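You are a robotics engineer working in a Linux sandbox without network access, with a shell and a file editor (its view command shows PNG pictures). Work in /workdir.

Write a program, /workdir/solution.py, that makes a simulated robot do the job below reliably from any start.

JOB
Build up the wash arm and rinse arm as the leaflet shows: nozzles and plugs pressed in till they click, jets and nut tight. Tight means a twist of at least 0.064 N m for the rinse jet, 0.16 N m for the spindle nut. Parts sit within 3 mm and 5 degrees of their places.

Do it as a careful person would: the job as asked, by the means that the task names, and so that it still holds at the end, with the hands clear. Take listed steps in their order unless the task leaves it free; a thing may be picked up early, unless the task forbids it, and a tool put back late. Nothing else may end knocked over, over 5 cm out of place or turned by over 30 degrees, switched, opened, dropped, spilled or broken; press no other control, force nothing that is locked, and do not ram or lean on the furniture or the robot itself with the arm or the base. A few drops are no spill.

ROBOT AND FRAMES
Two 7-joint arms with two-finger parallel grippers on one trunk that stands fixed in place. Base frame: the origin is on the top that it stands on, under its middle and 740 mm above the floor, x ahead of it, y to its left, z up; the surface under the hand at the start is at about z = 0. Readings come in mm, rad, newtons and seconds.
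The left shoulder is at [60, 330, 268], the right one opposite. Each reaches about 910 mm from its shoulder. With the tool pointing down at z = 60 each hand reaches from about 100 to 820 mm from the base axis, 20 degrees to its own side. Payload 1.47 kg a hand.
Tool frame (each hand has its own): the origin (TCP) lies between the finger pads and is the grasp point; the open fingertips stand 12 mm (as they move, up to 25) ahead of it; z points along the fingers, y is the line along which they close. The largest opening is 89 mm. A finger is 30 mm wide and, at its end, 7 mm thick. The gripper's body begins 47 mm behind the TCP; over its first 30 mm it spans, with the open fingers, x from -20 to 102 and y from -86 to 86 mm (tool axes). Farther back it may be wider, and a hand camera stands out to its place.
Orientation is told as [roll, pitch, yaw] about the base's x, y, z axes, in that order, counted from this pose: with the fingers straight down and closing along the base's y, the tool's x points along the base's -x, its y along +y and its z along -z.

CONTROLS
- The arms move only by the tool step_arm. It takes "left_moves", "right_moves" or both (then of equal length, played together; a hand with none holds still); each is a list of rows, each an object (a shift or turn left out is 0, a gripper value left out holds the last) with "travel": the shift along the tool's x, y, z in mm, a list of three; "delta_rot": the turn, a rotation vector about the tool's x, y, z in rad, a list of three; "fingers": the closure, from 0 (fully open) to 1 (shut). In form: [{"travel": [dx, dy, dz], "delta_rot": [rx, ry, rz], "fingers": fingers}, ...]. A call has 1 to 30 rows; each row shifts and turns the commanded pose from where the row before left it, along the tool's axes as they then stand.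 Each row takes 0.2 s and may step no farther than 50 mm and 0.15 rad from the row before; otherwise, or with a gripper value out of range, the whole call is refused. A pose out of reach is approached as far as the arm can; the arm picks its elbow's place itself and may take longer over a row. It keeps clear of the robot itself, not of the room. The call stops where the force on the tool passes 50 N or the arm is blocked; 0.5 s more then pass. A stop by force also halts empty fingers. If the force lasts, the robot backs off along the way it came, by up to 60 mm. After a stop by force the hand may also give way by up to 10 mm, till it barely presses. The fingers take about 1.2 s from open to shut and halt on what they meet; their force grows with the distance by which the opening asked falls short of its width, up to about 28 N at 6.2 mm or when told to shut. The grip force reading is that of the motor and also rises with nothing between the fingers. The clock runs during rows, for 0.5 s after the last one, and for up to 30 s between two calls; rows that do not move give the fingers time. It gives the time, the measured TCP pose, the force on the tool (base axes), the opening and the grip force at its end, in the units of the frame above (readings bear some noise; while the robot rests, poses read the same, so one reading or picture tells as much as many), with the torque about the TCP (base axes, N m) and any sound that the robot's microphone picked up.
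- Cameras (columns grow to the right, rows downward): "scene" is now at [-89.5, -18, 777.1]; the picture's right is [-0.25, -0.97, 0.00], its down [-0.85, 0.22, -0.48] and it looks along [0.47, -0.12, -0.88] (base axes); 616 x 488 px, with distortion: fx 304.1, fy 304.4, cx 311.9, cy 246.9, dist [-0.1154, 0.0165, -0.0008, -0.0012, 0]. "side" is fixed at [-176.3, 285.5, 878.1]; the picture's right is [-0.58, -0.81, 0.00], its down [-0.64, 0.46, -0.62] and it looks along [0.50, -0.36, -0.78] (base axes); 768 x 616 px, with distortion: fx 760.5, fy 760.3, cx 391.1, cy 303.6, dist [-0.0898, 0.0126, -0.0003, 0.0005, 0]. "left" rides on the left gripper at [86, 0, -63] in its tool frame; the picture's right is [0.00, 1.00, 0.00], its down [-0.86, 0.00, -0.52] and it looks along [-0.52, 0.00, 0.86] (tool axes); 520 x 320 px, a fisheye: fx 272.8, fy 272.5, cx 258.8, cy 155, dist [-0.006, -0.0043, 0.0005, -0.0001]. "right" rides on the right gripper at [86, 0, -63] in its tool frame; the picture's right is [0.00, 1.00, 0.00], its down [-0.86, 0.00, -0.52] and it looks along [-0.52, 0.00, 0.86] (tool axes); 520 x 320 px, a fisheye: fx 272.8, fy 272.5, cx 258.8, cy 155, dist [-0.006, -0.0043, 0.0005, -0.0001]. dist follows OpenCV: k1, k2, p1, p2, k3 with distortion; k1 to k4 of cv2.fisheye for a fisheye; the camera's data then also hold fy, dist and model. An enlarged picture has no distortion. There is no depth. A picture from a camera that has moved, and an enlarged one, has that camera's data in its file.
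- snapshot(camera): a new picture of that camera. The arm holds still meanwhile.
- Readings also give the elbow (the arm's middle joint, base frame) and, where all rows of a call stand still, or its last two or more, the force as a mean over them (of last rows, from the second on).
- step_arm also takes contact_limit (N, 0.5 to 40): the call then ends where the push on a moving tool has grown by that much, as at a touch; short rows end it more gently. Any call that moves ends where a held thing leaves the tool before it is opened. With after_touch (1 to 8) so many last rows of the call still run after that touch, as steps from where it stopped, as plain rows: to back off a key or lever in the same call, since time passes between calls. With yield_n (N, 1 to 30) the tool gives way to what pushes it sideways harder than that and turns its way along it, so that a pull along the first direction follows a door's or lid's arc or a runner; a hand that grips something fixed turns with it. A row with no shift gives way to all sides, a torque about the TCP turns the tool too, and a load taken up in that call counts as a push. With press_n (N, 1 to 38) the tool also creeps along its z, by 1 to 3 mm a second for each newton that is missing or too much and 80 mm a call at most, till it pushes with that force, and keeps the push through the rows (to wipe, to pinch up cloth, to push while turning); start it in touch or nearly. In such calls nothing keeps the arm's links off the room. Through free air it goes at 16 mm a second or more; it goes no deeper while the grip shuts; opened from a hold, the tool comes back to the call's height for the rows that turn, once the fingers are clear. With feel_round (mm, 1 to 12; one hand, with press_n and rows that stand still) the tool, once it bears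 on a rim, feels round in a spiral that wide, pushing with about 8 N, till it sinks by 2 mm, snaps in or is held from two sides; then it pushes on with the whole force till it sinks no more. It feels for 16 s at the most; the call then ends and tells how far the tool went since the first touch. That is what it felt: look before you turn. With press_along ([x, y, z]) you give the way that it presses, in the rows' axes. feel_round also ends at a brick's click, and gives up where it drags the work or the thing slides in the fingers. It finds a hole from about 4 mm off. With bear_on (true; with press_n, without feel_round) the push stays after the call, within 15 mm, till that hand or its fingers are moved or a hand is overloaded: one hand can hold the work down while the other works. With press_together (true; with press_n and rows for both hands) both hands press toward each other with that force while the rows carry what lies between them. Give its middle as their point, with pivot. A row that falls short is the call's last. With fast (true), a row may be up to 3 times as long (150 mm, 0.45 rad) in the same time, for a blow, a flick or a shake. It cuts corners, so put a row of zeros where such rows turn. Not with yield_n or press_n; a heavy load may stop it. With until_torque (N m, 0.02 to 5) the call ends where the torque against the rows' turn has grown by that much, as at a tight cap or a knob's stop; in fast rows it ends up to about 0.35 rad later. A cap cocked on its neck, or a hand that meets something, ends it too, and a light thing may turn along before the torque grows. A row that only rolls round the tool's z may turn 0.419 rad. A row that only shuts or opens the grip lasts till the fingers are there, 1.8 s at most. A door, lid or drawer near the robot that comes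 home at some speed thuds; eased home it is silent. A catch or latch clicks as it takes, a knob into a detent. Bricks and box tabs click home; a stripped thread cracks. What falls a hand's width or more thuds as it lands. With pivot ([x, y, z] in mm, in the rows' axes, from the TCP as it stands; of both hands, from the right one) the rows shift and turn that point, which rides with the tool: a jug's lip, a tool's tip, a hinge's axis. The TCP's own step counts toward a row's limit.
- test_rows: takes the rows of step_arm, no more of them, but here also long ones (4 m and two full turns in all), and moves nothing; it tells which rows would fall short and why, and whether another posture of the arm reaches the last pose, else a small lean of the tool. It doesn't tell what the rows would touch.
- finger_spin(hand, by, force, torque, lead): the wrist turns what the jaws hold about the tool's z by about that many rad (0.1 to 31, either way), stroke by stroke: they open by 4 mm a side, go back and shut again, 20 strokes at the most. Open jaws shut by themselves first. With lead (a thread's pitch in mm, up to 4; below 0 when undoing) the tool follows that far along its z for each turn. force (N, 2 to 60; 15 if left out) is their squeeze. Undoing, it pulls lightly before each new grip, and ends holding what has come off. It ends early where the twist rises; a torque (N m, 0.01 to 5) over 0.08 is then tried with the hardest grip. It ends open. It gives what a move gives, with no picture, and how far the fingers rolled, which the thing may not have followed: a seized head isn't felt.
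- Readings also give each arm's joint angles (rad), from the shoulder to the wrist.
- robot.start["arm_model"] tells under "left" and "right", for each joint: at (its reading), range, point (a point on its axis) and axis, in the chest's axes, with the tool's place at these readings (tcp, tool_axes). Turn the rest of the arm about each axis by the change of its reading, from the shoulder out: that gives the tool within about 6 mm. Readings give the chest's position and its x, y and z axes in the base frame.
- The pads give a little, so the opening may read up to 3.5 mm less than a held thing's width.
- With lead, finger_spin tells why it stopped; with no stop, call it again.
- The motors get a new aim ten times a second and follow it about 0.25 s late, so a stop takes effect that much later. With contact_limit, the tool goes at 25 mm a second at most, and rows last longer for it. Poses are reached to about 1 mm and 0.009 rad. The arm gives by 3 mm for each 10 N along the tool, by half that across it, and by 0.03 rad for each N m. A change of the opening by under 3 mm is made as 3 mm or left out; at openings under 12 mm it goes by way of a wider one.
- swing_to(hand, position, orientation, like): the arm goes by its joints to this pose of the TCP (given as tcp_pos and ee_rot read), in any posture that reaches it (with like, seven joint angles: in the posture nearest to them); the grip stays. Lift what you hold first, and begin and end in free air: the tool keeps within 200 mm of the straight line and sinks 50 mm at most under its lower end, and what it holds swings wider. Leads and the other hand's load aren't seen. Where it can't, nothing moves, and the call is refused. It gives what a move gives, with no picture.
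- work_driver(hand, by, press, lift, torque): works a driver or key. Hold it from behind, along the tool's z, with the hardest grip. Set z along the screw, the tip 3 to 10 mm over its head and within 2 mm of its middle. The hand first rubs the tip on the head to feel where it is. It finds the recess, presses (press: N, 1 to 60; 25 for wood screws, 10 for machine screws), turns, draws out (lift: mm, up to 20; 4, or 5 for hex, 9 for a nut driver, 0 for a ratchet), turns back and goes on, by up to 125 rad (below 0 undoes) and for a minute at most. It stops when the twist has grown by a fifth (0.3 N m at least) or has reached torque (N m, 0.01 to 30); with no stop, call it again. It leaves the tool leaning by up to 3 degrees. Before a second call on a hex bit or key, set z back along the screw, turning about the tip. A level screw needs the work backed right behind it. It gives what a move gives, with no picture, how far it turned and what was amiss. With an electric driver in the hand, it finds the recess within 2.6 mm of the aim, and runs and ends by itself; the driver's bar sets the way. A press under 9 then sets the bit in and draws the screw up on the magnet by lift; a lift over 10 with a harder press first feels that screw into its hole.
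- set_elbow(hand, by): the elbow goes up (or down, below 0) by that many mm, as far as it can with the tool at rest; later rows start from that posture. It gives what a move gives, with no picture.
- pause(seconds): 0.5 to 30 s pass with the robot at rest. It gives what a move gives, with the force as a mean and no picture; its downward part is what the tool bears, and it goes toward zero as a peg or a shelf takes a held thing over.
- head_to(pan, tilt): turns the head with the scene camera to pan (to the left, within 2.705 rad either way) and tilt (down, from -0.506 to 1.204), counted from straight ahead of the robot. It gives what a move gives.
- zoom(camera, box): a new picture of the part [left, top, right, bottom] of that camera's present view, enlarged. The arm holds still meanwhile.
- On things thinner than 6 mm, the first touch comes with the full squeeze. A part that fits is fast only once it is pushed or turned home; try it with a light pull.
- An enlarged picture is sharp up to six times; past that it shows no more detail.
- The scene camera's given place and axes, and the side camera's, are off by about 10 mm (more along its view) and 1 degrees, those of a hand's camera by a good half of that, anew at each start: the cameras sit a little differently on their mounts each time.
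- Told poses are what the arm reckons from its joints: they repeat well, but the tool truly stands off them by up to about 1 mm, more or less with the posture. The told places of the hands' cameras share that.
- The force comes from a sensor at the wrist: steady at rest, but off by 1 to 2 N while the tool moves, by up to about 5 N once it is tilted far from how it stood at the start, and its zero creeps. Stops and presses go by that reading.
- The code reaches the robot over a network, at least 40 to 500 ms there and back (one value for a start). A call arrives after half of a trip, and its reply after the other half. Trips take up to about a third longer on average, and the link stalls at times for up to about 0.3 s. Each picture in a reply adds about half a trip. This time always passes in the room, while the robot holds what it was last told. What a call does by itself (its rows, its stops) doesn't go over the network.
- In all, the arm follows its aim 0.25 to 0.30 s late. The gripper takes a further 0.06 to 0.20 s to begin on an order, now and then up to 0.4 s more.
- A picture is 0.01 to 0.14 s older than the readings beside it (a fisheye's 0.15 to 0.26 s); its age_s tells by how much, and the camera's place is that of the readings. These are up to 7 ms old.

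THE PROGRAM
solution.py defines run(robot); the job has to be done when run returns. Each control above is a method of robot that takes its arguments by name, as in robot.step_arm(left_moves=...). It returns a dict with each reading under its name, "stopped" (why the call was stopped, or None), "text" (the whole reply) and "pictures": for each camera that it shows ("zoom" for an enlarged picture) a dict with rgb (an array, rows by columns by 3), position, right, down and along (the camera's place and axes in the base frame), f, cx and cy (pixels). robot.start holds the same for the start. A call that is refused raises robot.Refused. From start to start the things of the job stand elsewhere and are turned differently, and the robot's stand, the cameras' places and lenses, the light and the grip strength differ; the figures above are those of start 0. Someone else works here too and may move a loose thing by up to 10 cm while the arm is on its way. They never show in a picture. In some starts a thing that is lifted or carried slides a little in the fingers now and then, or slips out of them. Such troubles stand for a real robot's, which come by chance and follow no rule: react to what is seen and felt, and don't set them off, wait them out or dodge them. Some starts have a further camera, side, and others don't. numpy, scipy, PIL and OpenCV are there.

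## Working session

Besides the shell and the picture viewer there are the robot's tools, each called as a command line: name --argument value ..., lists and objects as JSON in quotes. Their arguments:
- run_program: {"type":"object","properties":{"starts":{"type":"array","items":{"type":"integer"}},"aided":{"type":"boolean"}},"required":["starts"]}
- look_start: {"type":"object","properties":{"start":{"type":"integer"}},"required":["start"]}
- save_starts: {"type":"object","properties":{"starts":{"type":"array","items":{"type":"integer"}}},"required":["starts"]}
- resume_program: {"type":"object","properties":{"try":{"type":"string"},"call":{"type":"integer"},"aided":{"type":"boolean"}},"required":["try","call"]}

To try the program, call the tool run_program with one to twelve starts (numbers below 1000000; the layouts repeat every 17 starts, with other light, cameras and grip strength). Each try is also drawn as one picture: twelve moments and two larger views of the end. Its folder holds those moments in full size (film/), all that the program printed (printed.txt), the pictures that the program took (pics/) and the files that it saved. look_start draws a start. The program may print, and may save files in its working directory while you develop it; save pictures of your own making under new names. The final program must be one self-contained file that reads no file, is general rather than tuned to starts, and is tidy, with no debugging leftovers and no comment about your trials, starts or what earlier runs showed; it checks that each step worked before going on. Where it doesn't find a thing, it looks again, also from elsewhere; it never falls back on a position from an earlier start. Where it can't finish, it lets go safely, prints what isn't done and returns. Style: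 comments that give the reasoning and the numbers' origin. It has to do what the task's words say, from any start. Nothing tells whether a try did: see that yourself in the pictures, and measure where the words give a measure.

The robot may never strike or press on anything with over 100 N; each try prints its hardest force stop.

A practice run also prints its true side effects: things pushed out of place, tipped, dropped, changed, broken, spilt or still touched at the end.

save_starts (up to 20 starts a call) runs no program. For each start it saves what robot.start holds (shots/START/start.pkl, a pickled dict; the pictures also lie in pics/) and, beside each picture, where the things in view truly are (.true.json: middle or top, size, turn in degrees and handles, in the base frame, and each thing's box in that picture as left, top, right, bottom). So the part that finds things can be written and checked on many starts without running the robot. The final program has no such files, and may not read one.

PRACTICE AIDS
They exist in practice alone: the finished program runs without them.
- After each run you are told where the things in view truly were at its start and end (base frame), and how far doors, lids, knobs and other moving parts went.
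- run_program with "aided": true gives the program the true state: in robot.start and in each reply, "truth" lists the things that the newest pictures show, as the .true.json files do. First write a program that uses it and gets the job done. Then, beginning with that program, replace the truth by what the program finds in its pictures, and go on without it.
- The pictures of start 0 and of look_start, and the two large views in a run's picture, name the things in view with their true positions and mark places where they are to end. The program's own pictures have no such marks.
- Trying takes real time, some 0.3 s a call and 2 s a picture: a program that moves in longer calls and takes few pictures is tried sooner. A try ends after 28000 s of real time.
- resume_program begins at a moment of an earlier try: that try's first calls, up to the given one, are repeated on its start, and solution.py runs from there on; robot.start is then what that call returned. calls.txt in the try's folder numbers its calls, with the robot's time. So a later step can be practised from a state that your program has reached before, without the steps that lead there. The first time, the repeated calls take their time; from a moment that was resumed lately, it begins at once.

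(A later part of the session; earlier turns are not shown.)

```bash
cd /workdir && ls -la . src dev && wc -l src/*.py && cat dev/build.sh
```

```text
.:
total 104
drwxr-xr-x  8 agent agent  4096 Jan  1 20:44 .
drwxr-xr-x 22 root  root   4096 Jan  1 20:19 ..
drwxr-xr-x  2 agent agent  4096 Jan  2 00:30 dev
drwxr-xr-x  2 agent agent  4096 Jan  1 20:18 pics
drwxr-xr-x 40 agent agent  4096 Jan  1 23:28 runs
drwxr-xr-x 19 agent agent  4096 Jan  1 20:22 shots
-rw-r--r--  1 agent agent 64867 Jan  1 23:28 solution.py
drwxr-xr-x  2 agent agent  4096 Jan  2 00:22 src
drwxr-xr-x  3 agent agent  4096 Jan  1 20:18 start0

dev:
total 96
drwxr-xr-x 2 agent agent 4096 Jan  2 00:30 .
drwxr-xr-x 8 agent agent 4096 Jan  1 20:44 ..
-rw-r--r-- 1 agent agent 1129 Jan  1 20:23 base0.py
-rwxr-xr-x 1 agent agent  281 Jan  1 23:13 build.sh
-rw-r--r-- 1 agent agent 1646 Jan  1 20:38 cal0.py
-rw-r--r-- 1 agent agent 1183 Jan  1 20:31 cam.py
-rw-r--r-- 1 agent agent 2376 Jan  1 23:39 dims.py
-rw-r--r-- 1 agent agent 1778 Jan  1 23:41 ev.py
-rw-r--r-- 1 agent agent 5341 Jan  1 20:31 kin.py
-rw-r--r-- 1 agent agent 5729 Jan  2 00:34 mock.py
-rw-r--r-- 1 agent agent  791 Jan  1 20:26 mos.py
-rw-r--r-- 1 agent agent  379 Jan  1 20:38 mount0.pkl
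-rw-r--r-- 1 agent agent 1973 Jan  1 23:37 off.py
-rw-r--r-- 1 agent agent 1622 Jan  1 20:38 rect.py
-rw-r--r-- 1 agent agent  811 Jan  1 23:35 show.py
-rw-r--r-- 1 agent agent  284 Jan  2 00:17 sub.py
-rw-r--r-- 1 agent agent 1444 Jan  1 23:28 trace.py
-rw-r--r-- 1 agent agent 2854 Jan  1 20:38 v0.py
-rw-r--r-- 1 agent agent 5124 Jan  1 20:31 xp.py
-rw-r--r-- 1 agent agent 4527 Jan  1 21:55 xq.py

src:
total 140
drwxr-xr-x 2 agent agent  4096 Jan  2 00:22 .
drwxr-xr-x 8 agent agent  4096 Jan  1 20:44 ..
-rw-r--r-- 1 agent agent  5465 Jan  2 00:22 10_geometry.py
-rw-r--r-- 1 agent agent  7579 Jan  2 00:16 20_arm.py
-rw-r--r-- 1 agent agent  1450 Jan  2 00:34 30_bench.py
-rw-r--r-- 1 agent agent  9475 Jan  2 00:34 35_parts.py
-rw-r--r-- 1 agent agent 15155 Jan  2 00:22 40_motion.py
-rw-r--r-- 1 agent agent 16425 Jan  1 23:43 50_vision.py
-rw-r--r-- 1 agent agent  9420 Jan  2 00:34 60_looking.py
-rw-r--r-- 1 agent agent  9764 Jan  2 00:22 65_scene.py
-rw-r--r-- 1 agent agent 14288 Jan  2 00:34 70_grasps.py
-rw-r--r-- 1 agent agent 13191 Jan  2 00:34 75_handling.py
-rw-r--r-- 1 agent agent  7602 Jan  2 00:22 80_job.py
   176 src/10_geometry.py
   145 src/20_arm.py
    19 src/30_bench.py
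   179 src/35_parts.py
   290 src/40_motion.py
   300 src/50_vision.py
   161 src/60_looking.py
   171 src/65_scene.py
   244 src/70_grasps.py
   236 src/75_handling.py
   153 src/80_job.py
  2074 total
#!/bin/bash
# usage: dev/build.sh runfile   (src + tracing + runfile; #DEV prints go to trace.txt)
cd /workdir && cat src/*.py | sed -E '/#DEV/s/\bprint\(/say(/' > solution.py && cat dev/trace.py "$1" >> solution.py && python3 -c "import ast;ast.parse(open('solution.py').read())"
```

```bash
cd /workdir && cat src/00* src/10_geometry.py src/20_arm.py
```

```text
from functools import lru_cache
from itertools import islice

import cv2
import numpy as np
from scipy import fft, ndimage
from scipy.optimize import least_squares
from scipy.spatial.transform import Rotation

HANDS = ("left", "right")
OTHER = {"left": "right", "right": "left"}
UP = np.array([0.0, 0.0, 1.0])
TOOL_DOWN = np.diag([-1.0, 1.0, -1.0])


class Trouble(Exception):
    """A step didn't work out; it may be tried again after a fresh look."""


class NoWay(Trouble):
    """No posture or path was found; nothing has moved."""


class Astray(Trouble):
    """A part isn't where it was thought to be."""


# ---------------------------------------------------------------- geometry

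def norm(v):
    return np.linalg.norm(v, axis=-1)


def unit(v):
    v = np.asarray(v, float)
    return v / np.maximum(norm(v), 1e-12)[..., None]


def level(v):
    return np.asarray(v) * [1.0, 1.0, 0.0]


def wrap(angle, period=2 * np.pi):
    return (angle + period / 2) % period - period / 2


def heading(v):
    return np.arctan2(v[1], v[0])


def toward(angle):
    return np.array([np.cos(angle), np.sin(angle), 0.0])


def angle_between(a, b):
    return np.arccos(np.clip(unit(a) @ unit(b), -1, 1))


def turn(vector):
    return cv2.Rodrigues(np.array(vector, float))[0]


def turn_of(matrix):
    return Rotation.from_matrix(matrix).as_rotvec()


def shortest_turn(a, b):
    """The least rotation that takes direction a to direction b."""
    axis = np.cross(unit(a), unit(b))
    if norm(axis) < 1e-9:
        axis = np.cross(a, np.eye(3)[np.argmin(np.abs(a))])
    return turn(unit(axis) * angle_between(a, b))


def about_z(a):
    c, s = np.cos(a), np.sin(a)
    m = np.zeros(np.shape(a) + (3, 3))
    m[..., 0, 0], m[..., 0, 1], m[..., 1, 0], m[..., 1, 1], m[..., 2, 2] = c, -s, s, c, 1
    return m


def about_y(a):
    c, s = np.cos(a), np.sin(a)
    m = np.zeros(np.shape(a) + (3, 3))
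    m[..., 0, 0], m[..., 0, 2], m[..., 2, 0], m[..., 2, 2], m[..., 1, 1] = c, s, -s, c, 1
    return m


def aim(yaw, pitch=0.0, roll=0.0):
    """Tool axes, from degrees. At 0 the fingers point down and the camera looks forward;
    a pitch above 0 swings the fingers forward and the camera down, one below 0 lifts the camera."""
    yaw, pitch, roll = np.radians([yaw, pitch, roll])
    return about_z(yaw) @ about_y(-pitch) @ turn([roll, 0, 0]) @ TOOL_DOWN


class Pose:
    """A place p and axes R (as columns). Calling it takes points from its frame to the outer one."""

    def __init__(self, p, R=None):
        self.p = np.array(p, float)
        self.R = np.eye(3) if R is None else np.array(R, float)

    def __call__(self, points):
        return np.asarray(points, float) @ self.R.T + self.p

    def __mul__(self, other):
        return Pose(self(other.p), self.R @ other.R)

    def __add__(self, shift):
        return Pose(self.p + shift, self.R)

    def local(self, points):
        return (np.asarray(points, float) - self.p) @ self.R

    def inverse(self):
        return Pose(-self.R.T @ self.p, self.R.T)

    def turned(self, rotation, pivot):
        return Pose(pivot + rotation @ (self.p - pivot), rotation @ self.R)

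    x = property(lambda self: self.R[:, 0])
    y = property(lambda self: self.R[:, 1])
    z = property(lambda self: self.R[:, 2])


class Solid:
    """A box, or a cylinder along z, between the corners low and high in the frame of a pose."""

    def __init__(self, low, high, pose=None, cylinder=False):
        low, high = np.array(low, float), np.array(high, float)
        self.pose = (pose or Pose([0, 0, 0])) * Pose((low + high) / 2)
        self.half, self.cylinder = np.abs(high - low) / 2, cylinder

    def moved(self, pose):
        return Solid(-self.half, self.half, pose * self.pose, self.cylinder)

    def grown(self, margin):
        return Solid(-self.half - margin, self.half + margin, self.pose, self.cylinder)

    def distance(self, points):
        """Signed distance of points from the surface."""
        c = np.abs(self.pose.local(points))
        if self.cylinder:
            d = [np.hypot(c[..., 0], c[..., 1]) - self.half[0], c[..., 2] - self.half[2]]
        else:
            d = [c[..., i] - self.half[i] for i in range(3)]
        return np.sqrt(sum(np.maximum(e, 0) ** 2 for e in d)) + np.minimum(np.maximum.reduce(d), 0)

    def skin(self, spacing):
        """Points all over the surface."""
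        grid = np.stack(np.meshgrid(*[np.linspace(-1, 1, 2 + int(2 * h / spacing)) for h in self.half]), -1).reshape(-1, 3)
        grid = grid[np.abs(grid).max(1) > 0.999]
        if self.cylinder:
            grid[:, :2] = unit(grid[:, :2]) * np.abs(grid[:, :2]).max(1, keepdims=True)
        return self.pose(grid * self.half)


BALL = unit(Solid([-1, -1, -1], [1, 1, 1]).skin(0.9))      # points all over a ball of radius 1


def cylinder(radius, low, high, pose=None):
    return Solid([-radius, -radius, low], [radius, radius, high], pose, True)


def apart(points, solids, least):
    """Whether all points are at least so far from all solids."""
    points = points.reshape(-1, 3)
    low, high = points.min(0) - least, points.max(0) + least
    for solid in solids:
        reach = np.abs(solid.pose.R) @ solid.half
        if (solid.pose.p - reach < high).all() and (solid.pose.p + reach > low).all():
            near = points[points[:, 2] < solid.pose.p[2] + reach[2] + least]
            if solid.distance(near).min() < least:
                return False
    return True


# ---------------------------------------------------------------- the arms' build

# Offsets from joint to joint, and on to the TCP, with all joints at 0: start["arm_model"] folded back
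# to that posture. The joints turn about z and y by turns; the left arm mirrors the right one.
SHOULDER = {"left": np.array([60.0, 330.0, 268.0]), "right": np.array([60.0, -330.0, 268.0])}
MIRROR = {"left": -1.0, "right": 1.0}
LINK = np.array([[0, 0, 0], [0, 0, 293], [52.5, 0, 0], [-77.5, 0, 342.5], [0, 0, 0], [-76, 0, 97], [0, 0, 149.8]])
JOINT_LOW = np.array([-3.054, -2.024, -3.054, -0.052, -3.054, -1.658, -3.054])
JOINT_HIGH = np.array([3.054, 2.059, 3.054, 3.159, 3.054, 3.106, 3.054])
HALF_TURN = np.diag([-1.0, -1.0, 1.0])

# Balls that cover the links as the head camera shows them: link, centre from that link's joint, radius.
ARM_BALLS = np.array([
    [0, 0, 0, -240, 62], [0, 0, 0, -180, 55], [0, 0, 0, -120, 52], [0, 0, 0, -60, 52], [0, 0, -35, 0, 54],
    [0, 0, 20, 0, 52], [1, 0, 85, 0, 52], [1, 0, 95, 60, 46], [1, 0, 80, 120, 48], [1, 0, 15, 135, 50],
    [1, 0, 0, 190, 48], [2, 0, 0, -55, 48], [2, 35, 5, -15, 54], [2, 52, -30, 0, 48], [3, 0, -80, 0, 56],
    [3, -40, -82, 40, 48], [3, -75, -65, 80, 46], [3, -77, -5, 80, 48], [3, -77, 0, 135, 46], [3, -77, 0, 185, 46],
    [4, 0, -5, -115, 46], [4, 0, -55, -85, 36], [4, 0, -65, -40, 34], [4, 0, -55, 0, 42], [5, 0, 0, 0, 46],
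    [5, -40, 0, 0, 46], [5, -76, 0, -20, 46], [5, -76, 0, 25, 44], [5, -76, 0, 70, 42]])

FULL_OPENING = 88.7
FINGER_HALF = 15.0      # half a finger's width
CAMERA_AT = np.array([86.0, 0.0, -63.0])
CAMERA_AXES = np.array([[0, -0.856, -0.517], [1, 0, 0], [0, -0.517, 0.856]])


def tip_depth(opening):
    """How far the fingertips stand ahead of the TCP, measured by touching the table."""
    return float(np.interp(opening, [30, 40, 55, 70, 80, 88.7], [25.0, 24.2, 22.1, 19.0, 15.9, 12.2]))


def finger_solids(opening):
    """Pad, back plate and knuckle of each finger in the tool frame, as the other hand's camera shows them."""
    tip, y = tip_depth(opening), opening / 2
    return [Solid([-wide, side * (y + inner), tip - back], [wide, side * (y + outer), tip - front])
            for side in (1, -1)
            for wide, inner, outer, front, back in ((FINGER_HALF, 0, 7, 0, 42), (11, 7, 12, 5, 42), (15, 0, 26, 40, 75),
                                                    (8, 26, 43, 48, 100))]


# The gripper's body, the box on its back, the camera and its bracket.
BODY_SOLIDS = [Solid([-22, -50, -80], [30, 50, -47]), Solid([-30, -50, -115], [34, 50, -80]), cylinder(44, -160, -115),
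               Solid([-58, -22, -122], [-30, 22, -79]), Solid([72, -15, -100], [111, 15, -63]),
               Solid([30, -8, -128], [84, 8, -86])]


@lru_cache
def hand_skin(opening):
    """Points all over the hand. All but the fingers' ends are given 3 mm more: they are less well known,
    and swing farther when the tool leans a little."""
    fingers = finger_solids(opening)
    return np.concatenate([s.skin(4) if i % 4 < 2 else s.grown(3).skin(7) for i, s in enumerate(fingers)]
                          + [s.grown(3).skin(9) for s in BODY_SOLIDS])


def hand_balls(opening):
    """A coarse cover of the hand (x, y, z, radius in the tool frame) for moves through free air."""
    tip, y = tip_depth(opening), opening / 2
    balls = [[0, 0, -125, 48], [-42, 0, -100, 30], [92, 0, -81, 27], [55, 0, -107, 22]]
    for side in (1, -1):
        balls += [[3, side * 20, -75, 40], [0, side * (y + 4), tip - 12, 20], [0, side * (y + 10), tip - 42, 24],
                  [0, side * (y + 26), tip - 72, 28]]
    return np.array(balls, float)


def chain(hand, q):
    """The axes of the seven links, and the places of the seven joints and the TCP, for postures q[..., 7]."""
    q = np.asarray(q, float)
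    axes, places = [], [np.broadcast_to(SHOULDER[hand], q.shape[:-1] + (3,))]
    for i in range(7):
        step = about_y(q[..., i]) if i % 2 else about_z(MIRROR[hand] * q[..., i])
        axes.append(axes[-1] @ step if i else step)
        places.append(places[-1] + axes[-1] @ LINK[i])
    return np.stack(axes, -3), np.stack(places, -2)


def tool_pose(hand, q):
    axes, places = chain(hand, q)
    return Pose(places[7], axes[6] @ HALF_TURN)


def jacobian(hand, q):
    axes, places = chain(hand, q)
    a = np.stack([axes[..., i, :, 1] if i % 2 else MIRROR[hand] * axes[..., i, :, 2] for i in range(7)], -2)
    shift = np.cross(a, places[..., 7:, :] - places[..., :7, :]) / 1000
    return np.swapaxes(np.concatenate([shift, a], -1), -1, -2)


def joint_room(q):
    return np.minimum(q - JOINT_LOW, JOINT_HIGH - q).min(-1)


def postures(hand, pose, count=120):
    """The postures that reach a tool pose. With the last joint stepped through its range the wrist's place
    is known; its distance from the shoulder gives the elbow's angle, and the other joints follow."""
    m = MIRROR[hand]
    q7 = np.linspace(JOINT_LOW[6], JOINT_HIGH[6], count)
    R6 = pose.R @ HALF_TURN @ about_z(-m * q7)
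    wrist = pose.p - R6 @ (LINK[5] + LINK[6]) - SHOULDER[hand]
    upper, fore = LINK[1] + LINK[2], LINK[3]
    a, b = norm(upper), norm(fore)
    found = []
    with np.errstate(invalid="ignore", divide="ignore"):
        q4 = (np.arctan2(upper[0], upper[2]) - np.arctan2(fore[0], fore[2])
              + np.arccos((norm(wrist) ** 2 - a * a - b * b) / (2 * a * b)))
        e = about_y(-q4) @ upper + fore
        g = np.einsum("nji,nj->ni", R6, wrist)
        first = np.arcsin(-g[:, 1] / e[:, 0])
        for q5 in (first, wrap(np.pi - first)):
            q6 = wrap(np.arctan2(e[:, 0] * np.cos(q5), e[:, 2]) - np.arctan2(g[:, 0], g[:, 2]))
            R3 = R6 @ about_y(-q6) @ about_z(-q5) @ about_y(-q4)
            for s in (1, -1):
                q1 = np.arctan2(s * R3[:, 1, 2], s * R3[:, 0, 2])
                q3 = np.arctan2(s * R3[:, 2, 1], -s * R3[:, 2, 0])
                q2 = s * np.arccos(R3[:, 2, 2].clip(-1, 1))
                found.append(np.stack([m * q1, q2, m * q3, q4, m * q5, q6, q7], 1))
        q = np.concatenate(found)
        return q[joint_room(q) > 0.12]


def follow(hand, q, goal):
    """The postures that step_arm goes through on a straight move: it takes the least joint motion.
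    None where the move would run into a joint's end or out of reach."""
    start = tool_pose(hand, q)
    shift, twist = goal.p - start.p, turn_of(goal.R @ start.R.T)
    steps = 1 + int(max(norm(shift) / 15, norm(twist) / 0.06))
    path = [np.array(q, float)]
    for share in np.r_[np.arange(1, steps + 1) / steps, 1]:
        now, J = tool_pose(hand, path[-1]), jacobian(hand, path[-1])
        error = np.r_[(start.p + share * shift - now.p) / 1000, turn_of(turn(share * twist) @ start.R @ now.R.T)]
        path.append(path[-1] + J.T @ np.linalg.solve(J @ J.T + 1e-5 * np.eye(6), error))
    path = np.array(path)
    smooth = np.abs(np.diff(path, axis=0)).max() < 0.25 and norm(tool_pose(hand, path[-1]).p - goal.p) < 1
    return path if smooth and joint_room(path).min() > min(0.06, joint_room(path[0]) - 0.005) else None


def arm_balls(hand, q, tool_balls):
    """Centres [..., n, 3] and radii [n] of the balls that cover an arm and what is fixed to its tool."""
    axes, places = chain(hand, q)
    link = ARM_BALLS[:, 0]
    arm = places[..., link, :] + (axes[..., link, :, :] @ (ARM_BALLS[:, 1:4] * [1, MIRROR[hand], 1])[..., None])[..., 0]
    tool = places[..., 7:, :] + tool_balls[:, :3] @ np.swapaxes(axes[..., 6, :, :] @ HALF_TURN, -1, -2)
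    return np.concatenate([arm, tool], -2), np.r_[ARM_BALLS[:, 4], tool_balls[:, 3]]
cat: 'src/00*': No such file or directory
```

```bash
cd /workdir && cat src/30_bench.py src/35_parts.py
```

```text
# ---------------------------------------------------------------- the bench

MAT_TOP, RACK_TOP, SOCKET_FLOOR = 8.0, 20.0, 10.0       # a part in a rack's hole sits with its lower end at the last
CLUTTER_TOP = 44.0      # no loose part stands higher than this

# What is fixed, in the frame of the mat (origin on the table under its middle), measured in calibrated pictures.
MAT = Solid([-170, -340, 0], [170, 340, MAT_TOP])
RACKS = {"left": Solid([-80, 176, MAT_TOP], [70, 320, RACK_TOP]), "right": Solid([-80, -322, MAT_TOP], [15, -230, RACK_TOP])}
RESTS = [Solid([x - 31, y - 5, MAT_TOP], [x + 31, y + 5, 16]) for x, y in ((-130, 20), (-130, -180), (122, 218), (122, -18))]
TABLE = Solid([-900, -1500, -100], [900, 900, 0])
SURROUNDINGS = [
    Solid([-1500, 600, -100], [900, 900, 2000]),                                    # the wall on the left
    Solid([420, -1500, -100], [900, 900, 2000]),                                    # the wall ahead
    Solid([0, -225, -5], [200, 225, 315], Pose([188, 0, 0], about_y(0.52))),        # the leaflet on its stand
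    Solid([-400, -1500, 0], [300, -630, 400])]                                      # the next work place
# The head's mast between the arms, in the base frame: the plate that sticks out ahead, the foot, the pole and the head.
MAST = [Solid([-160, -28, 106], [81, 28, 124]), cylinder(52, 0, 106), Solid([-220, -50, 0], [25, 50, 760]),
        Solid([-260, -110, 700], [-20, 110, 950])]


# ---------------------------------------------------------------- the parts

def ramp(value, low, high):
    return np.clip((value - low) / (high - low), 0, 1)


def ratio(rgb, a, b):
    """The log ratio of two channels: it hardly changes between light and shade. The 8 calms the grain in the dark."""
    return np.log((rgb[..., a] + 8) / (rgb[..., b] + 8))


# How like a colour each pixel is, from 0 to 1, in pictures balanced so that the racks' white is 200.
def bluish(rgb):        # the mat
    return ramp(ratio(rgb, 2, 0), 0.25, 0.6)


def not_bluish(rgb):
    return 1 - bluish(rgb)


def blue(rgb):          # blue over green is 0.4 for the mat and 0.7 for a nozzle
    return ramp(ratio(rgb, 2, 1), 0.47, 0.62)


def red(rgb):           # red over green is 0.2 to 0.4 for yellow and brass, 0.7 for orange and 1.3 for red; less in glare
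    return ramp(ratio(rgb, 0, 1), 0.25, 0.55) * ramp(ratio(rgb, 1, 2), 0.6, 0.35)


def orange(rgb):
    return ramp(ratio(rgb, 0, 1), 0.3, 0.55) * ramp(ratio(rgb, 1, 2), 0.15, 0.4)


def golden(rgb):        # brass turns olive where it mirrors the mat
    return ramp(np.abs(ratio(rgb, 0, 1) - 0.1), 0.52, 0.4) * ramp(ratio(rgb, 1, 2), 0.1, 0.45) * ramp(ratio(rgb, 0, 2), -0.1, 0.2)


def green(rgb):
    return ramp(ratio(rgb, 1, 0), 0.25, 0.55) * ramp(ratio(rgb, 1, 2), 0.0, 0.2)


def black(rgb):
    return ramp(rgb.max(-1), 85, 45) * ramp(np.abs(ratio(rgb, 2, 0)), 0.55, 0.3)


def white(rgb):
    return ramp(rgb.min(-1), 110, 150)


def lathe(profile, at=(0, 0, 0), count=36):
    """Points on a body of revolution, from pairs of radius and height."""
    angles = np.linspace(0, 2 * np.pi, count, endpoint=False)
    return np.concatenate([np.c_[r * np.cos(angles), r * np.sin(angles), np.full(count, h)] for r, h in profile]) + at


def slab(quarter, *heights):
    """Points on a prism, from a quarter of its outline."""
    return np.array([[i * x, j * y, h] for x, y in quarter for i in (1, -1) for j in (1, -1) for h in heights], float)


def end_face(body, side):
    return body[side * body[:, 2] > (side * body[:, 2]).max() - 0.1]


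class Feature:
    """Edges to look for: the outline of convex bodies, less what lies behind `front`. `signal` tells the colour
    inside it. With `facing` (+1 or -1) it is a face that shows only from that end of the part."""

    def __init__(self, bodies, signal=None, spacing=1.0, facing=0, front=()):
        self.bodies, self.signal, self.spacing, self.facing, self.front = list(bodies), signal, spacing, facing, list(front)


class Kind:
    """One kind of part. Its frame has z up along its axis when it is fitted, and the origin in the middle of the
    band that the fingers take it by. Heights are given from its lower end. `bodies` are convex, the main one first."""

    def __init__(self, name, count, colour, band, width, bodies, bore=0.0):
        self.name, self.count, self.colour, self.width, self.bore = name, count, colour, width, bore
        self.middle, self.band = np.mean(band), (band[1] - band[0]) / 2
        self.bodies = [(body if isinstance(body, np.ndarray) else lathe(body)) - UP * self.middle for body in bodies]
        self.points = np.concatenate(self.bodies)
        self.top, self.radius = self.points[:, 2].max(), norm(self.points).max()
        self.solids = [cylinder(norm(b[:, :2]).max(), b[:, 2].min(), b[:, 2].max()) for b in self.bodies]
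        self.balls = np.array([[0, 0, 0, self.radius]])
        self.bands = [(0.0, self.band, width)]      # where it can be gripped: the middle along z, half the length, the width
        self.features = [Feature(self.bodies, colour)]
        for side in (1, -1):
            ends = [(side * body[:, 2]).max() for body in self.bodies]
            beyond = [body for body, end in zip(self.bodies, ends) if end > ends[0]]
            self.features += [Feature([end_face(self.bodies[0], side)], facing=side, front=beyond)]
            self.features += [Feature([end_face(body, side)], facing=side) for body in beyond]
            if bore:
                self.features += [Feature([lathe([(bore / 2, side * (max(ends) - 0.8))])], facing=side)]


class Bar(Kind):
    """A spray arm: a bar along x with holes, and a hub. Its polished sides mirror what is round them, so only the
    edges of its top faces are looked for."""

    def __init__(self, name, quarter, bar, hub, bore, holes):
        super().__init__(name, 1, None, (0, hub[1]), hub[0], [slab(quarter, *bar), [(hub[0] / 2, 0), (hub[0] / 2, hub[1])]], bore)
        self.face, self.half_widths = bar[1] - self.middle, np.array(quarter, float)
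        self.rims = {side * x: lathe([(size / 2, self.face)], [side * x, 0, 0]) for x, size in holes for side in (1, -1)}
        self.solids[0] = Solid(self.bodies[0].min(0), self.bodies[0].max(0))
        self.balls = np.array([[x, 0, 0, hub[0] / 2] for x in np.linspace(-0.92, 0.92, 15) * quarter[-1][0]])
        self.features = [Feature([end_face(self.bodies[0], 1)], spacing=4, front=self.bodies[1:]),
                         Feature(self.rims.values(), spacing=1.5), Feature([end_face(self.bodies[1], 1)], spacing=2),
                         Feature([lathe([(bore / 2, self.top - 0.8)])], spacing=1.5)]


def washer(name, colour, outer, bore, height):
    return Kind(name, 1, colour, (0, height), outer, [[(outer / 2, 0), (outer / 2, height)]], bore)


# All sizes in mm, measured in enlarged pictures of calibrated cameras and by gripping.
SEAL = washer("seal ring", green, 54, 35, 8)
THRUST = washer("thrust washer", white, 46, 13, 8)
SPACER = washer("spacer sleeve", golden, 28, 13, 16)
TOP_WASHER = washer("top washer", orange, 32, 13, 8)
BUSH = Kind("bearing bush", 1, black, (22, 31), 38, [[(19, 22.3), (19, 30.7)], [(9, 0), (10, 1), (10, 22.3)]], 13)
NOZZLE = Kind("wash nozzle", 6, blue, (10, 21.5), 20.8, [[(10.4, 10), (10.4, 21.5), (6, 26)], [(3.6, 0), (5.1, 1.5), (5.1, 10)]])
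PLUG = Kind("end plug", 2, red, (10.5, 25), 25, [[(12.1, 10.5), (12.1, 24.6), (10.7, 26)], [(5.5, 0), (7, 1.5), (7, 10.5)]])
JET = Kind("rinse jet", 4, golden, (8.5, 19.5), 21,
           [[(10.4, 8.5), (10.4, 19), (9, 20.5)], [(3, 0), (4, 2.5), (4, 8.5)], [(4.8, 20.5), (4, 25)]])
NUT = Kind("spindle nut", 1, black, (12.5, 25), 35.7, [[(17.8, 12.5), (17.8, 25)], [(11.5, 0), (11.5, 12.5)]])
for stemmed in (BUSH, NOZZLE, PLUG, JET, NUT):      # the second body is the stem
    stemmed.bands.append((stemmed.solids[1].pose.p[2], stemmed.solids[1].half[2] - 1, 2 * stemmed.solids[1].half[0]))
LOBES = [(12.1, 7), (17.4, 1.9)]        # the nut's knob is a star: three bars with pointed ends and a chamfered top
STAR = [np.r_[slab(LOBES, -6, 5.6), slab(0.95 * np.array(LOBES), 6.4)] @ about_z(k * np.pi / 3) for k in range(3)]
NUT.features = [Feature(STAR, black)] + [Feature([end_face(b, side) for b in STAR], facing=side) for side in (1, -1)]
WASH_ARM = Bar("wash arm", [(0, 24), (184, 17.6), (191, 15), (196, 9), (198, 0)], (0, 20), (58, 26), 21,
               [(60, 11), (100, 11), (140, 11), (180, 14.6)])
RINSE_ARM = Bar("rinse arm", [(0, 11.2), (144, 9.6), (149, 8), (152, 4.5), (153, 0)], (1, 17), (42, 18), 13, [(70, 9), (135, 9)])
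ARMS = (WASH_ARM, RINSE_ARM)
SMALL_KINDS = (SEAL, THRUST, SPACER, TOP_WASHER, BUSH, NOZZLE, PLUG, JET, NUT)

# The manifold's origin is on the table under its axis, so its heights are those of the base frame.
MANIFOLD = Kind("manifold", 1, None, (0, 0), 140, [[(70, 8), (70, 16)], [(31, 16), (31, 39)], [(16.5, 39), (16.5, 48)],
                                                   [(6, 48), (6, 131)], [(4, 131), (4, 146)]])
MANIFOLD.features = [Feature([lathe([(70, 16)], count=90)], spacing=3, front=MANIFOLD.bodies[1:]),
                     Feature([lathe([(5.5, 20)], 58 * toward(np.pi / 4 + k * np.pi / 2)) for k in range(4)], spacing=2),
                     Feature([lathe([(31, 39)], count=60)], spacing=2, front=MANIFOLD.bodies[2:])]


class Part:
    """A part where it was last seen or put. `close` tells that a hand's camera has measured it there."""

    def __init__(self, kind, pose, share=1.0, close=False):
        self.kind, self.pose, self.share, self.close = kind, pose, share, close
        self.carried = []       # the parts that are fitted to it

    def move(self, pose):
        for part in self.carried:
            part.move(pose * self.pose.inverse() * part.pose)
        self.pose = pose

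    def heights(self):
        z = self.pose(self.kind.points)[:, 2]
        return z.min(), z.max()

    def bounds(self):
        """Solids that surely hold the part. From the head alone, it isn't sure which way a turned part lies."""
        if self.close or self.kind in ARMS or len(self.kind.bodies) == 1:
            return [solid.grown(1 if self.close else 4) for solid in self.solids()]
        low, high = self.heights()
        return [cylinder(self.kind.radius + 3, low - 4, high + 5, Pose(level(self.pose.p)))]

    def bodies(self):
        return [self.pose(body) for body in self.kind.bodies]

    def solids(self):
        return [solid.moved(self.pose) for solid in self.kind.solids]

    def tilt(self):
        return np.degrees(angle_between(self.pose.z, UP))

    def __repr__(self):  #DEV
        return f"{self.kind.name.split()[-1] if self.kind in (NOZZLE, PLUG, JET, NUT, BUSH) else self.kind.name.split()[0]}{np.round(self.pose.p, 1)} t{self.tilt():.0f} a{np.degrees(heading(self.pose.z if self.tilt() > 30 and self.tilt() < 150 else self.pose.x)):.0f} s{self.share:.2f}{'' if self.close else '?'}"  #DEV
```

```bash
cd /workdir && cat src/40_motion.py
```

```text
# ---------------------------------------------------------------- planning moves

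NO_BALLS = np.zeros((0, 4))
FIRST_MOVING, FIRST_ELBOW, FIRST_WRIST, FIRST_TOOL = 4, 11, 20, len(ARM_BALLS)     # places in the list of an arm's balls
JOINT_WEIGHT = np.array([1.0, 1.2, 0.8, 1.0, 0.6, 0.6, 0.3])
EASY_POSTURE = np.array([0.3, -0.1, 0.0, 2.0, 0.0, 1.3, 0.0])       # elbow up, hand down in front
# The hand high up ahead of its own shoulder. The first of these hides least from the head, the last needs least room.
PARKING = np.array([[q, -0.25, 0.05 - q, 1.75, 0.0, 1.55, 0.0] for q in (0.55, 0.3, 0.1, -0.1, -0.3)])


class Space:
    """The room that one arm has while the other stands still.

    The whole arm keeps clear of the `room` and the `work`, and stays above all loose parts. Near the parts (`close`)
    the hand itself is left out of that, as its true shape is checked against them."""

    def __init__(self, hand, tool_balls, room, work, other_balls):
        self.hand, self.tool_balls, self.room, self.work = hand, tool_balls, room, work
        self.other, self.other_radii = other_balls

    def margins(self, centres, radii):
        """How far each ball is from the nearest thing, less the margin that it is given."""
        least = centres[..., 2] - CLUTTER_TOP - 6
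        for solid in self.room + self.work:
            least = np.minimum(least, solid.distance(centres) - 14)
        return least - radii

    def clearance(self, q, close=False):
        centres, radii = arm_balls(self.hand, q, self.tool_balls)
        moving = slice(FIRST_MOVING, FIRST_TOOL if close else None)
        c, r = centres[..., moving, :], radii[moving]
        least = np.minimum(self.margins(c, r).min(-1), self.between(c, r, self.other, self.other_radii) - 15)
        for solid in self.room:     # the arm picks its elbow's place itself, so elbow and forearm get more room
            least = np.minimum(least, (solid.distance(centres[..., FIRST_ELBOW:FIRST_WRIST + 4, :])
                                       - radii[FIRST_ELBOW:FIRST_WRIST + 4]).min(-1) - 25)
        if close:       # the hand may come near the other hand, but not near the other arm
            least = np.minimum(least, self.between(centres[..., FIRST_TOOL:, :], radii[FIRST_TOOL:],
                                                   self.other[:FIRST_TOOL], self.other_radii[:FIRST_TOOL]) - 12)
        own = self.between(centres[..., FIRST_WRIST:, :], radii[FIRST_WRIST:], centres[..., :FIRST_ELBOW, :], radii[:FIRST_ELBOW])
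        folded = self.between(centres[..., FIRST_TOOL:, :], radii[FIRST_TOOL:],
                              centres[..., FIRST_ELBOW:FIRST_WRIST + 1, :], radii[FIRST_ELBOW:FIRST_WRIST + 1])
        return np.minimum(least, np.minimum(own, folded) - 10)

    @staticmethod
    def between(a, a_radii, b, b_radii):
        squares = (a * a).sum(-1)[..., :, None] + (b * b).sum(-1)[..., None, :] - 2 * a @ np.swapaxes(b, -1, -2)
        return (np.sqrt(np.maximum(squares, 0)) - a_radii[:, None] - b_radii).min((-1, -2))

    def above(self, pose):
        """The pose, raised till the tool is in free air."""
        rises = np.arange(40, 230, 10)
        free = self.margins(pose(self.tool_balls[:, :3]) + rises[:, None, None] * UP, self.tool_balls[:, 3]).min(-1) > 3
        return pose + rises[free.argmax() if free.any() else -1] * UP

    def costs(self, q, near):
        """How poor postures are: far from `near`, awkward, cramped, near a joint's end or near a singularity."""
        room = self.clearance(q, close=True)
        agility = np.linalg.svd(jacobian(self.hand, q), compute_uv=False)[..., -1]
        return (0.3 * norm((q - near) * JOINT_WEIGHT) + 0.6 * norm(((q - EASY_POSTURE) * JOINT_WEIGHT)[..., :6])
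                + np.where(room > -3, np.maximum(25 - room, 0) / 15, np.inf)
                + 4 * np.maximum(0.45 - joint_room(q), 0) + 25 * np.maximum(0.09 - agility, 0))

    def line(self, q, poses, close=True):
        """The posture after straight moves through the poses, or None where the arm can't make them."""
        floor = min(-5.0 if close else 0.0, float(self.clearance(q, close)) - 0.5)
        for pose in poses:
            path = follow(self.hand, q, pose)
            if path is None or self.clearance(path, close).min() < floor:
                return None
            q = path[-1]
        return q

    def entry(self, poses, near):
        """A posture in free air at poses[0] from which straight moves lead through the rest, and its cost."""
        q = postures(self.hand, poses[-1])
        q = q[(np.abs(q[:, 0]) < 2.6) & (np.abs(q[:, 2]) < 2.4) & (q[:, 3] > 0.55)]
        costs, tried = self.costs(q, near) if len(q) else [], []
        for i in np.argsort(costs):
            if costs[i] == np.inf or len(tried) == 5:
                break
            if all(np.abs(q[i] - other).max() > 0.2 for other in tried):
                start = self.line(q[i], poses[-2::-1])
                if start is not None and self.clearance(start) > 0:
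                    return start, costs[i]
                tried.append(q[i])
        return None, np.inf

    def free(self, a, b, floor):
        steps = 2 + int(np.abs((b - a) * JOINT_WEIGHT).sum() / 0.035)
        return self.clearance(np.linspace(a, b, steps)).min() >= floor

    def path(self, start, goal, rng):
        """Postures to swing through, each leg straight in the joints (two trees grown at random till they meet)."""
        floor = min(0.0, float(self.clearance(start)) - 2)
        if self.free(start, goal, floor):
            return [goal]
        trees = [([start], [-1]), ([goal], [-1])]
        for count in range(1500):
            grown, met = trees[count % 2], trees[1 - count % 2]
            spread = 0.25 + min(count, 300) / 300
            wish = np.clip(start + rng.random() * (goal - start) + rng.normal(size=7) * spread, JOINT_LOW + 0.15, JOINT_HIGH - 0.15)
            i = int(norm((np.array(grown[0]) - wish) * JOINT_WEIGHT).argmin())
            step = wish - grown[0][i]
            new = grown[0][i] + step * min(1, rng.uniform(0.15, 0.8) / norm(step * JOINT_WEIGHT))
            if self.clearance(new) < max(floor, -3) or not self.free(grown[0][i], new, floor):
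                continue
            grown[0].append(new)
            grown[1].append(i)
            j = int(norm((np.array(met[0]) - new) * JOINT_WEIGHT).argmin())
            if self.free(new, met[0][j], floor):
                legs = self.branch(grown, len(grown[0]) - 1)[::-1] + self.branch(met, j)
                return self.shortened(legs[::-1] if count % 2 else legs, floor)
        return None

    @staticmethod
    def branch(tree, i):
        nodes = []
        while i >= 0:
            nodes.append(tree[0][i])
            i = tree[1][i]
        return nodes

    def shortened(self, legs, floor):
        kept, i = [], 0
        while i < len(legs) - 1:
            i = next(j for j in range(len(legs) - 1, i, -1) if j == i + 1 or self.free(legs[i], legs[j], floor))
            kept.append(legs[i])
        return kept


# ---------------------------------------------------------------- the robot

STILL = {"travel": [0, 0, 0]}


def rows_between(start, goal, step):
    """The rows of a straight move, each of at most `step` mm, and turning in proportion."""
    twist = turn_of(start.R.T @ goal.R)
    count = 1 + int(max(norm(goal.p - start.p), 320 * norm(twist)) / step)
    return [{"travel": (turn(twist * k / count).T @ start.local(goal.p) / count).tolist(), "delta_rot": (twist / count).tolist()}
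            for k in range(count)]


class Rig:
    """The robot's controls in the base frame, with every move checked against the room first."""

    def __init__(self, robot):
        self.robot, self.state = robot, robot.start
        self.room, self.work = list(MAST), []               # what the arms keep clear of: the fixed and the built
        self.load = {hand: NO_BALLS for hand in HANDS}      # balls round what a hand carries, in its tool frame
        self.rng = np.random.default_rng(0)
        self.heard = ""

    def call(self, control, **arguments):
        """A stop at a force or twist that was asked for is an outcome; any other stop is trouble."""
        reply = getattr(self.robot, control)(**arguments)
        if "left_tcp_pos" in reply:
            self.state = reply
        self.heard += "".join(line for line in reply["text"].splitlines() if line.startswith("heard"))
        if reply.get("stopped") and control != "finger_spin" and "feel_round" not in arguments and "as was asked" not in reply["stopped"]:
            raise Trouble(reply["stopped"])
        return reply

    def pose(self, hand):
        return Pose(self.state[hand + "_tcp_pos"], Rotation.from_euler("xyz", self.state[hand + "_ee_rot"]).as_matrix() @ TOOL_DOWN)

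    def joints(self, hand):
        return np.array(self.state[hand + "_joint angles"], float)

    def opening(self, hand):
        return self.state[hand + "_gripper_width"]

    def force(self, hand):
        return np.array(self.state.get(hand + "_mean force", self.state[hand + "_contact_force"]), float)

    def tool_balls(self, hand):
        return np.concatenate([hand_balls(self.opening(hand)), self.load[hand]])

    def space(self, hand, tool_balls=None, alone=False):
        """With `alone`, the other arm is taken to be parked."""
        other = OTHER[hand]
        balls = arm_balls(other, self.parking(other) if alone else self.joints(other), self.tool_balls(other))
        return Space(hand, self.tool_balls(hand) if tool_balls is None else tool_balls, self.room, self.work, balls)

    def play(self, hand, rows, **options):
        """Gives whether the rows ended at a touch."""
        return any(self.call("step_arm", **{hand + "_moves": rows[first:first + 30]}, **options)["stopped"]
                   for first in range(0, len(rows), 30))

    def move(self, hand, goal, step=45.0, **options):
        if self.space(hand).line(self.joints(hand), [goal]) is None:
            raise NoWay(f"the {hand} arm has no room for a straight move")
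        return self.play(hand, rows_between(self.pose(hand), goal, step), **options)

    def shift(self, hand, by, step=45.0, **options):
        return self.play(hand, rows_between(self.pose(hand), self.pose(hand) + by, step), **options)

    def shift_both(self, shifts):
        """Small shifts of both hands at once, with a rest after them so that the forces read true."""
        self.call("step_arm", **{hand + "_moves": [{"travel": (self.pose(hand).R.T @ shifts[hand] / 2).tolist()}] * 2 + [STILL] * 2
                                 for hand in HANDS})

    def settle(self, hand, goal, within=0.3):
        """Friction leaves the tool up to a millimetre off its aim; the readings show that, so it is taken out."""
        for _ in range(3):
            now = self.pose(hand)
            if norm(goal.p - now.p) < within and norm(turn_of(now.R.T @ goal.R)) < 0.005:
                break
            self.play(hand, rows_between(now, goal, 12) + [STILL])

    def feel(self, hand, way, length, wary=(), step=4.0, limit=3.0):
        """Goes along a direction till the tool touches something, and gives whether it did. Within 3 mm of the
        distances `wary` it creeps by 1 mm a row, as a stop takes effect a quarter of a second late."""
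        steps = []
        while sum(steps) < length - 0.01:
            gone = sum(steps)
            steps.append(min(max(min([at - 3 - gone for at in wary if gone < at + 3] + [step]), 1), length - gone))
        way = self.pose(hand).R.T @ way
        return self.play(hand, [{"travel": (way * step).tolist()} for step in steps], contact_limit=limit)

    def rest(self, hand, rows=2, **options):
        return self.play(hand, [STILL] * rows, **options)

    def fingers(self, hand, opening):
        if abs(opening - self.opening(hand)) > 1:
            self.play(hand, [{"fingers": float(np.clip(1 - opening / FULL_OPENING, 0, 1))}])

    def swing(self, hand, goal):
        """Goes through free air to a posture."""
        for _ in range(3):
            legs = self.space(hand).path(self.joints(hand), goal, self.rng)
            if legs is None:
                break
            try:
                for leg in legs:
                    self.swing_leg(hand, leg)
                return
            except self.robot.Refused:
                continue
        raise NoWay(f"the {hand} arm finds no path")

    def swing_leg(self, hand, goal, longest=0.7):
        """swing_to takes a short leg straight in the joints, as it was checked; on a long one it may pick a way of
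        its own or refuse. So legs are cut up, and more finely where one is refused."""
        start = self.joints(hand)
        count = int(np.ceil(np.abs((goal - start) * [1, 1, 1, 1, 1, 1, 0.5]).max() / longest - 0.01))
        for q in np.linspace(start, goal, count + 1)[1:]:
            pose = tool_pose(hand, q)
            try:
                self.call("swing_to", hand=hand, position=pose.p.tolist(), like=q.tolist(),
                          orientation=Rotation.from_matrix(pose.R @ TOOL_DOWN).as_euler("xyz").tolist())
            except self.robot.Refused:
                if longest < 0.2:
                    raise
                return self.swing_leg(hand, goal, longest / 2)

    def go(self, hand, *poses, step=45.0):
        """Goes through free air to the first pose, in a posture from which straight moves lead through the others.
        It goes straight, or up, across and down, where that is safe and leaves the arm about as well placed as a swing would."""
        space, now = self.space(hand), self.joints(hand)
        start, cost = space.entry(poses, now)
        ends = [self.pose(hand), poses[0]]
        top = max(pose.p[2] for pose in ends)
        for way in [ends] + [[ends[0], *(pose + UP * (z - pose.p[2]) for pose in ends), ends[1]] for z in (top, top + 90)]:
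            first = space.line(now, way[1:], close=False)
            last = None if first is None else space.line(first, poses[1:])
            if last is not None and space.costs(last, now) < cost + 0.6:
                self.play(hand, [row for a, b in zip(way, way[1:]) for row in rows_between(a, b, step)])
                return
        if start is None:
            raise NoWay(f"the {hand} arm has no posture for this")
        self.swing(hand, start)

    def rise(self, hand):
        """Goes straight up into free air."""
        space, now = self.space(hand), self.pose(hand)
        if space.margins(now(space.tool_balls[:, :3]), space.tool_balls[:, 3]).min() < 0:
            self.move(hand, space.above(now), 25)

    def parking(self, hand):
        postures = PARKING + np.eye(7)[6] * np.clip(self.joints(hand)[6], -2.5, 2.5)
        space = Space(hand, self.tool_balls(hand), self.room, self.work, (SHOULDER[OTHER[hand]][None], np.zeros(1)))
        return postures[np.minimum(space.clearance(postures), 1).argmax()]

    def park(self, hand):
        """Takes an arm out of the other's way and out of the head's view."""
        if np.abs(self.joints(hand) - self.parking(hand)).max() > 0.1:
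            self.swing(hand, self.parking(hand))
```

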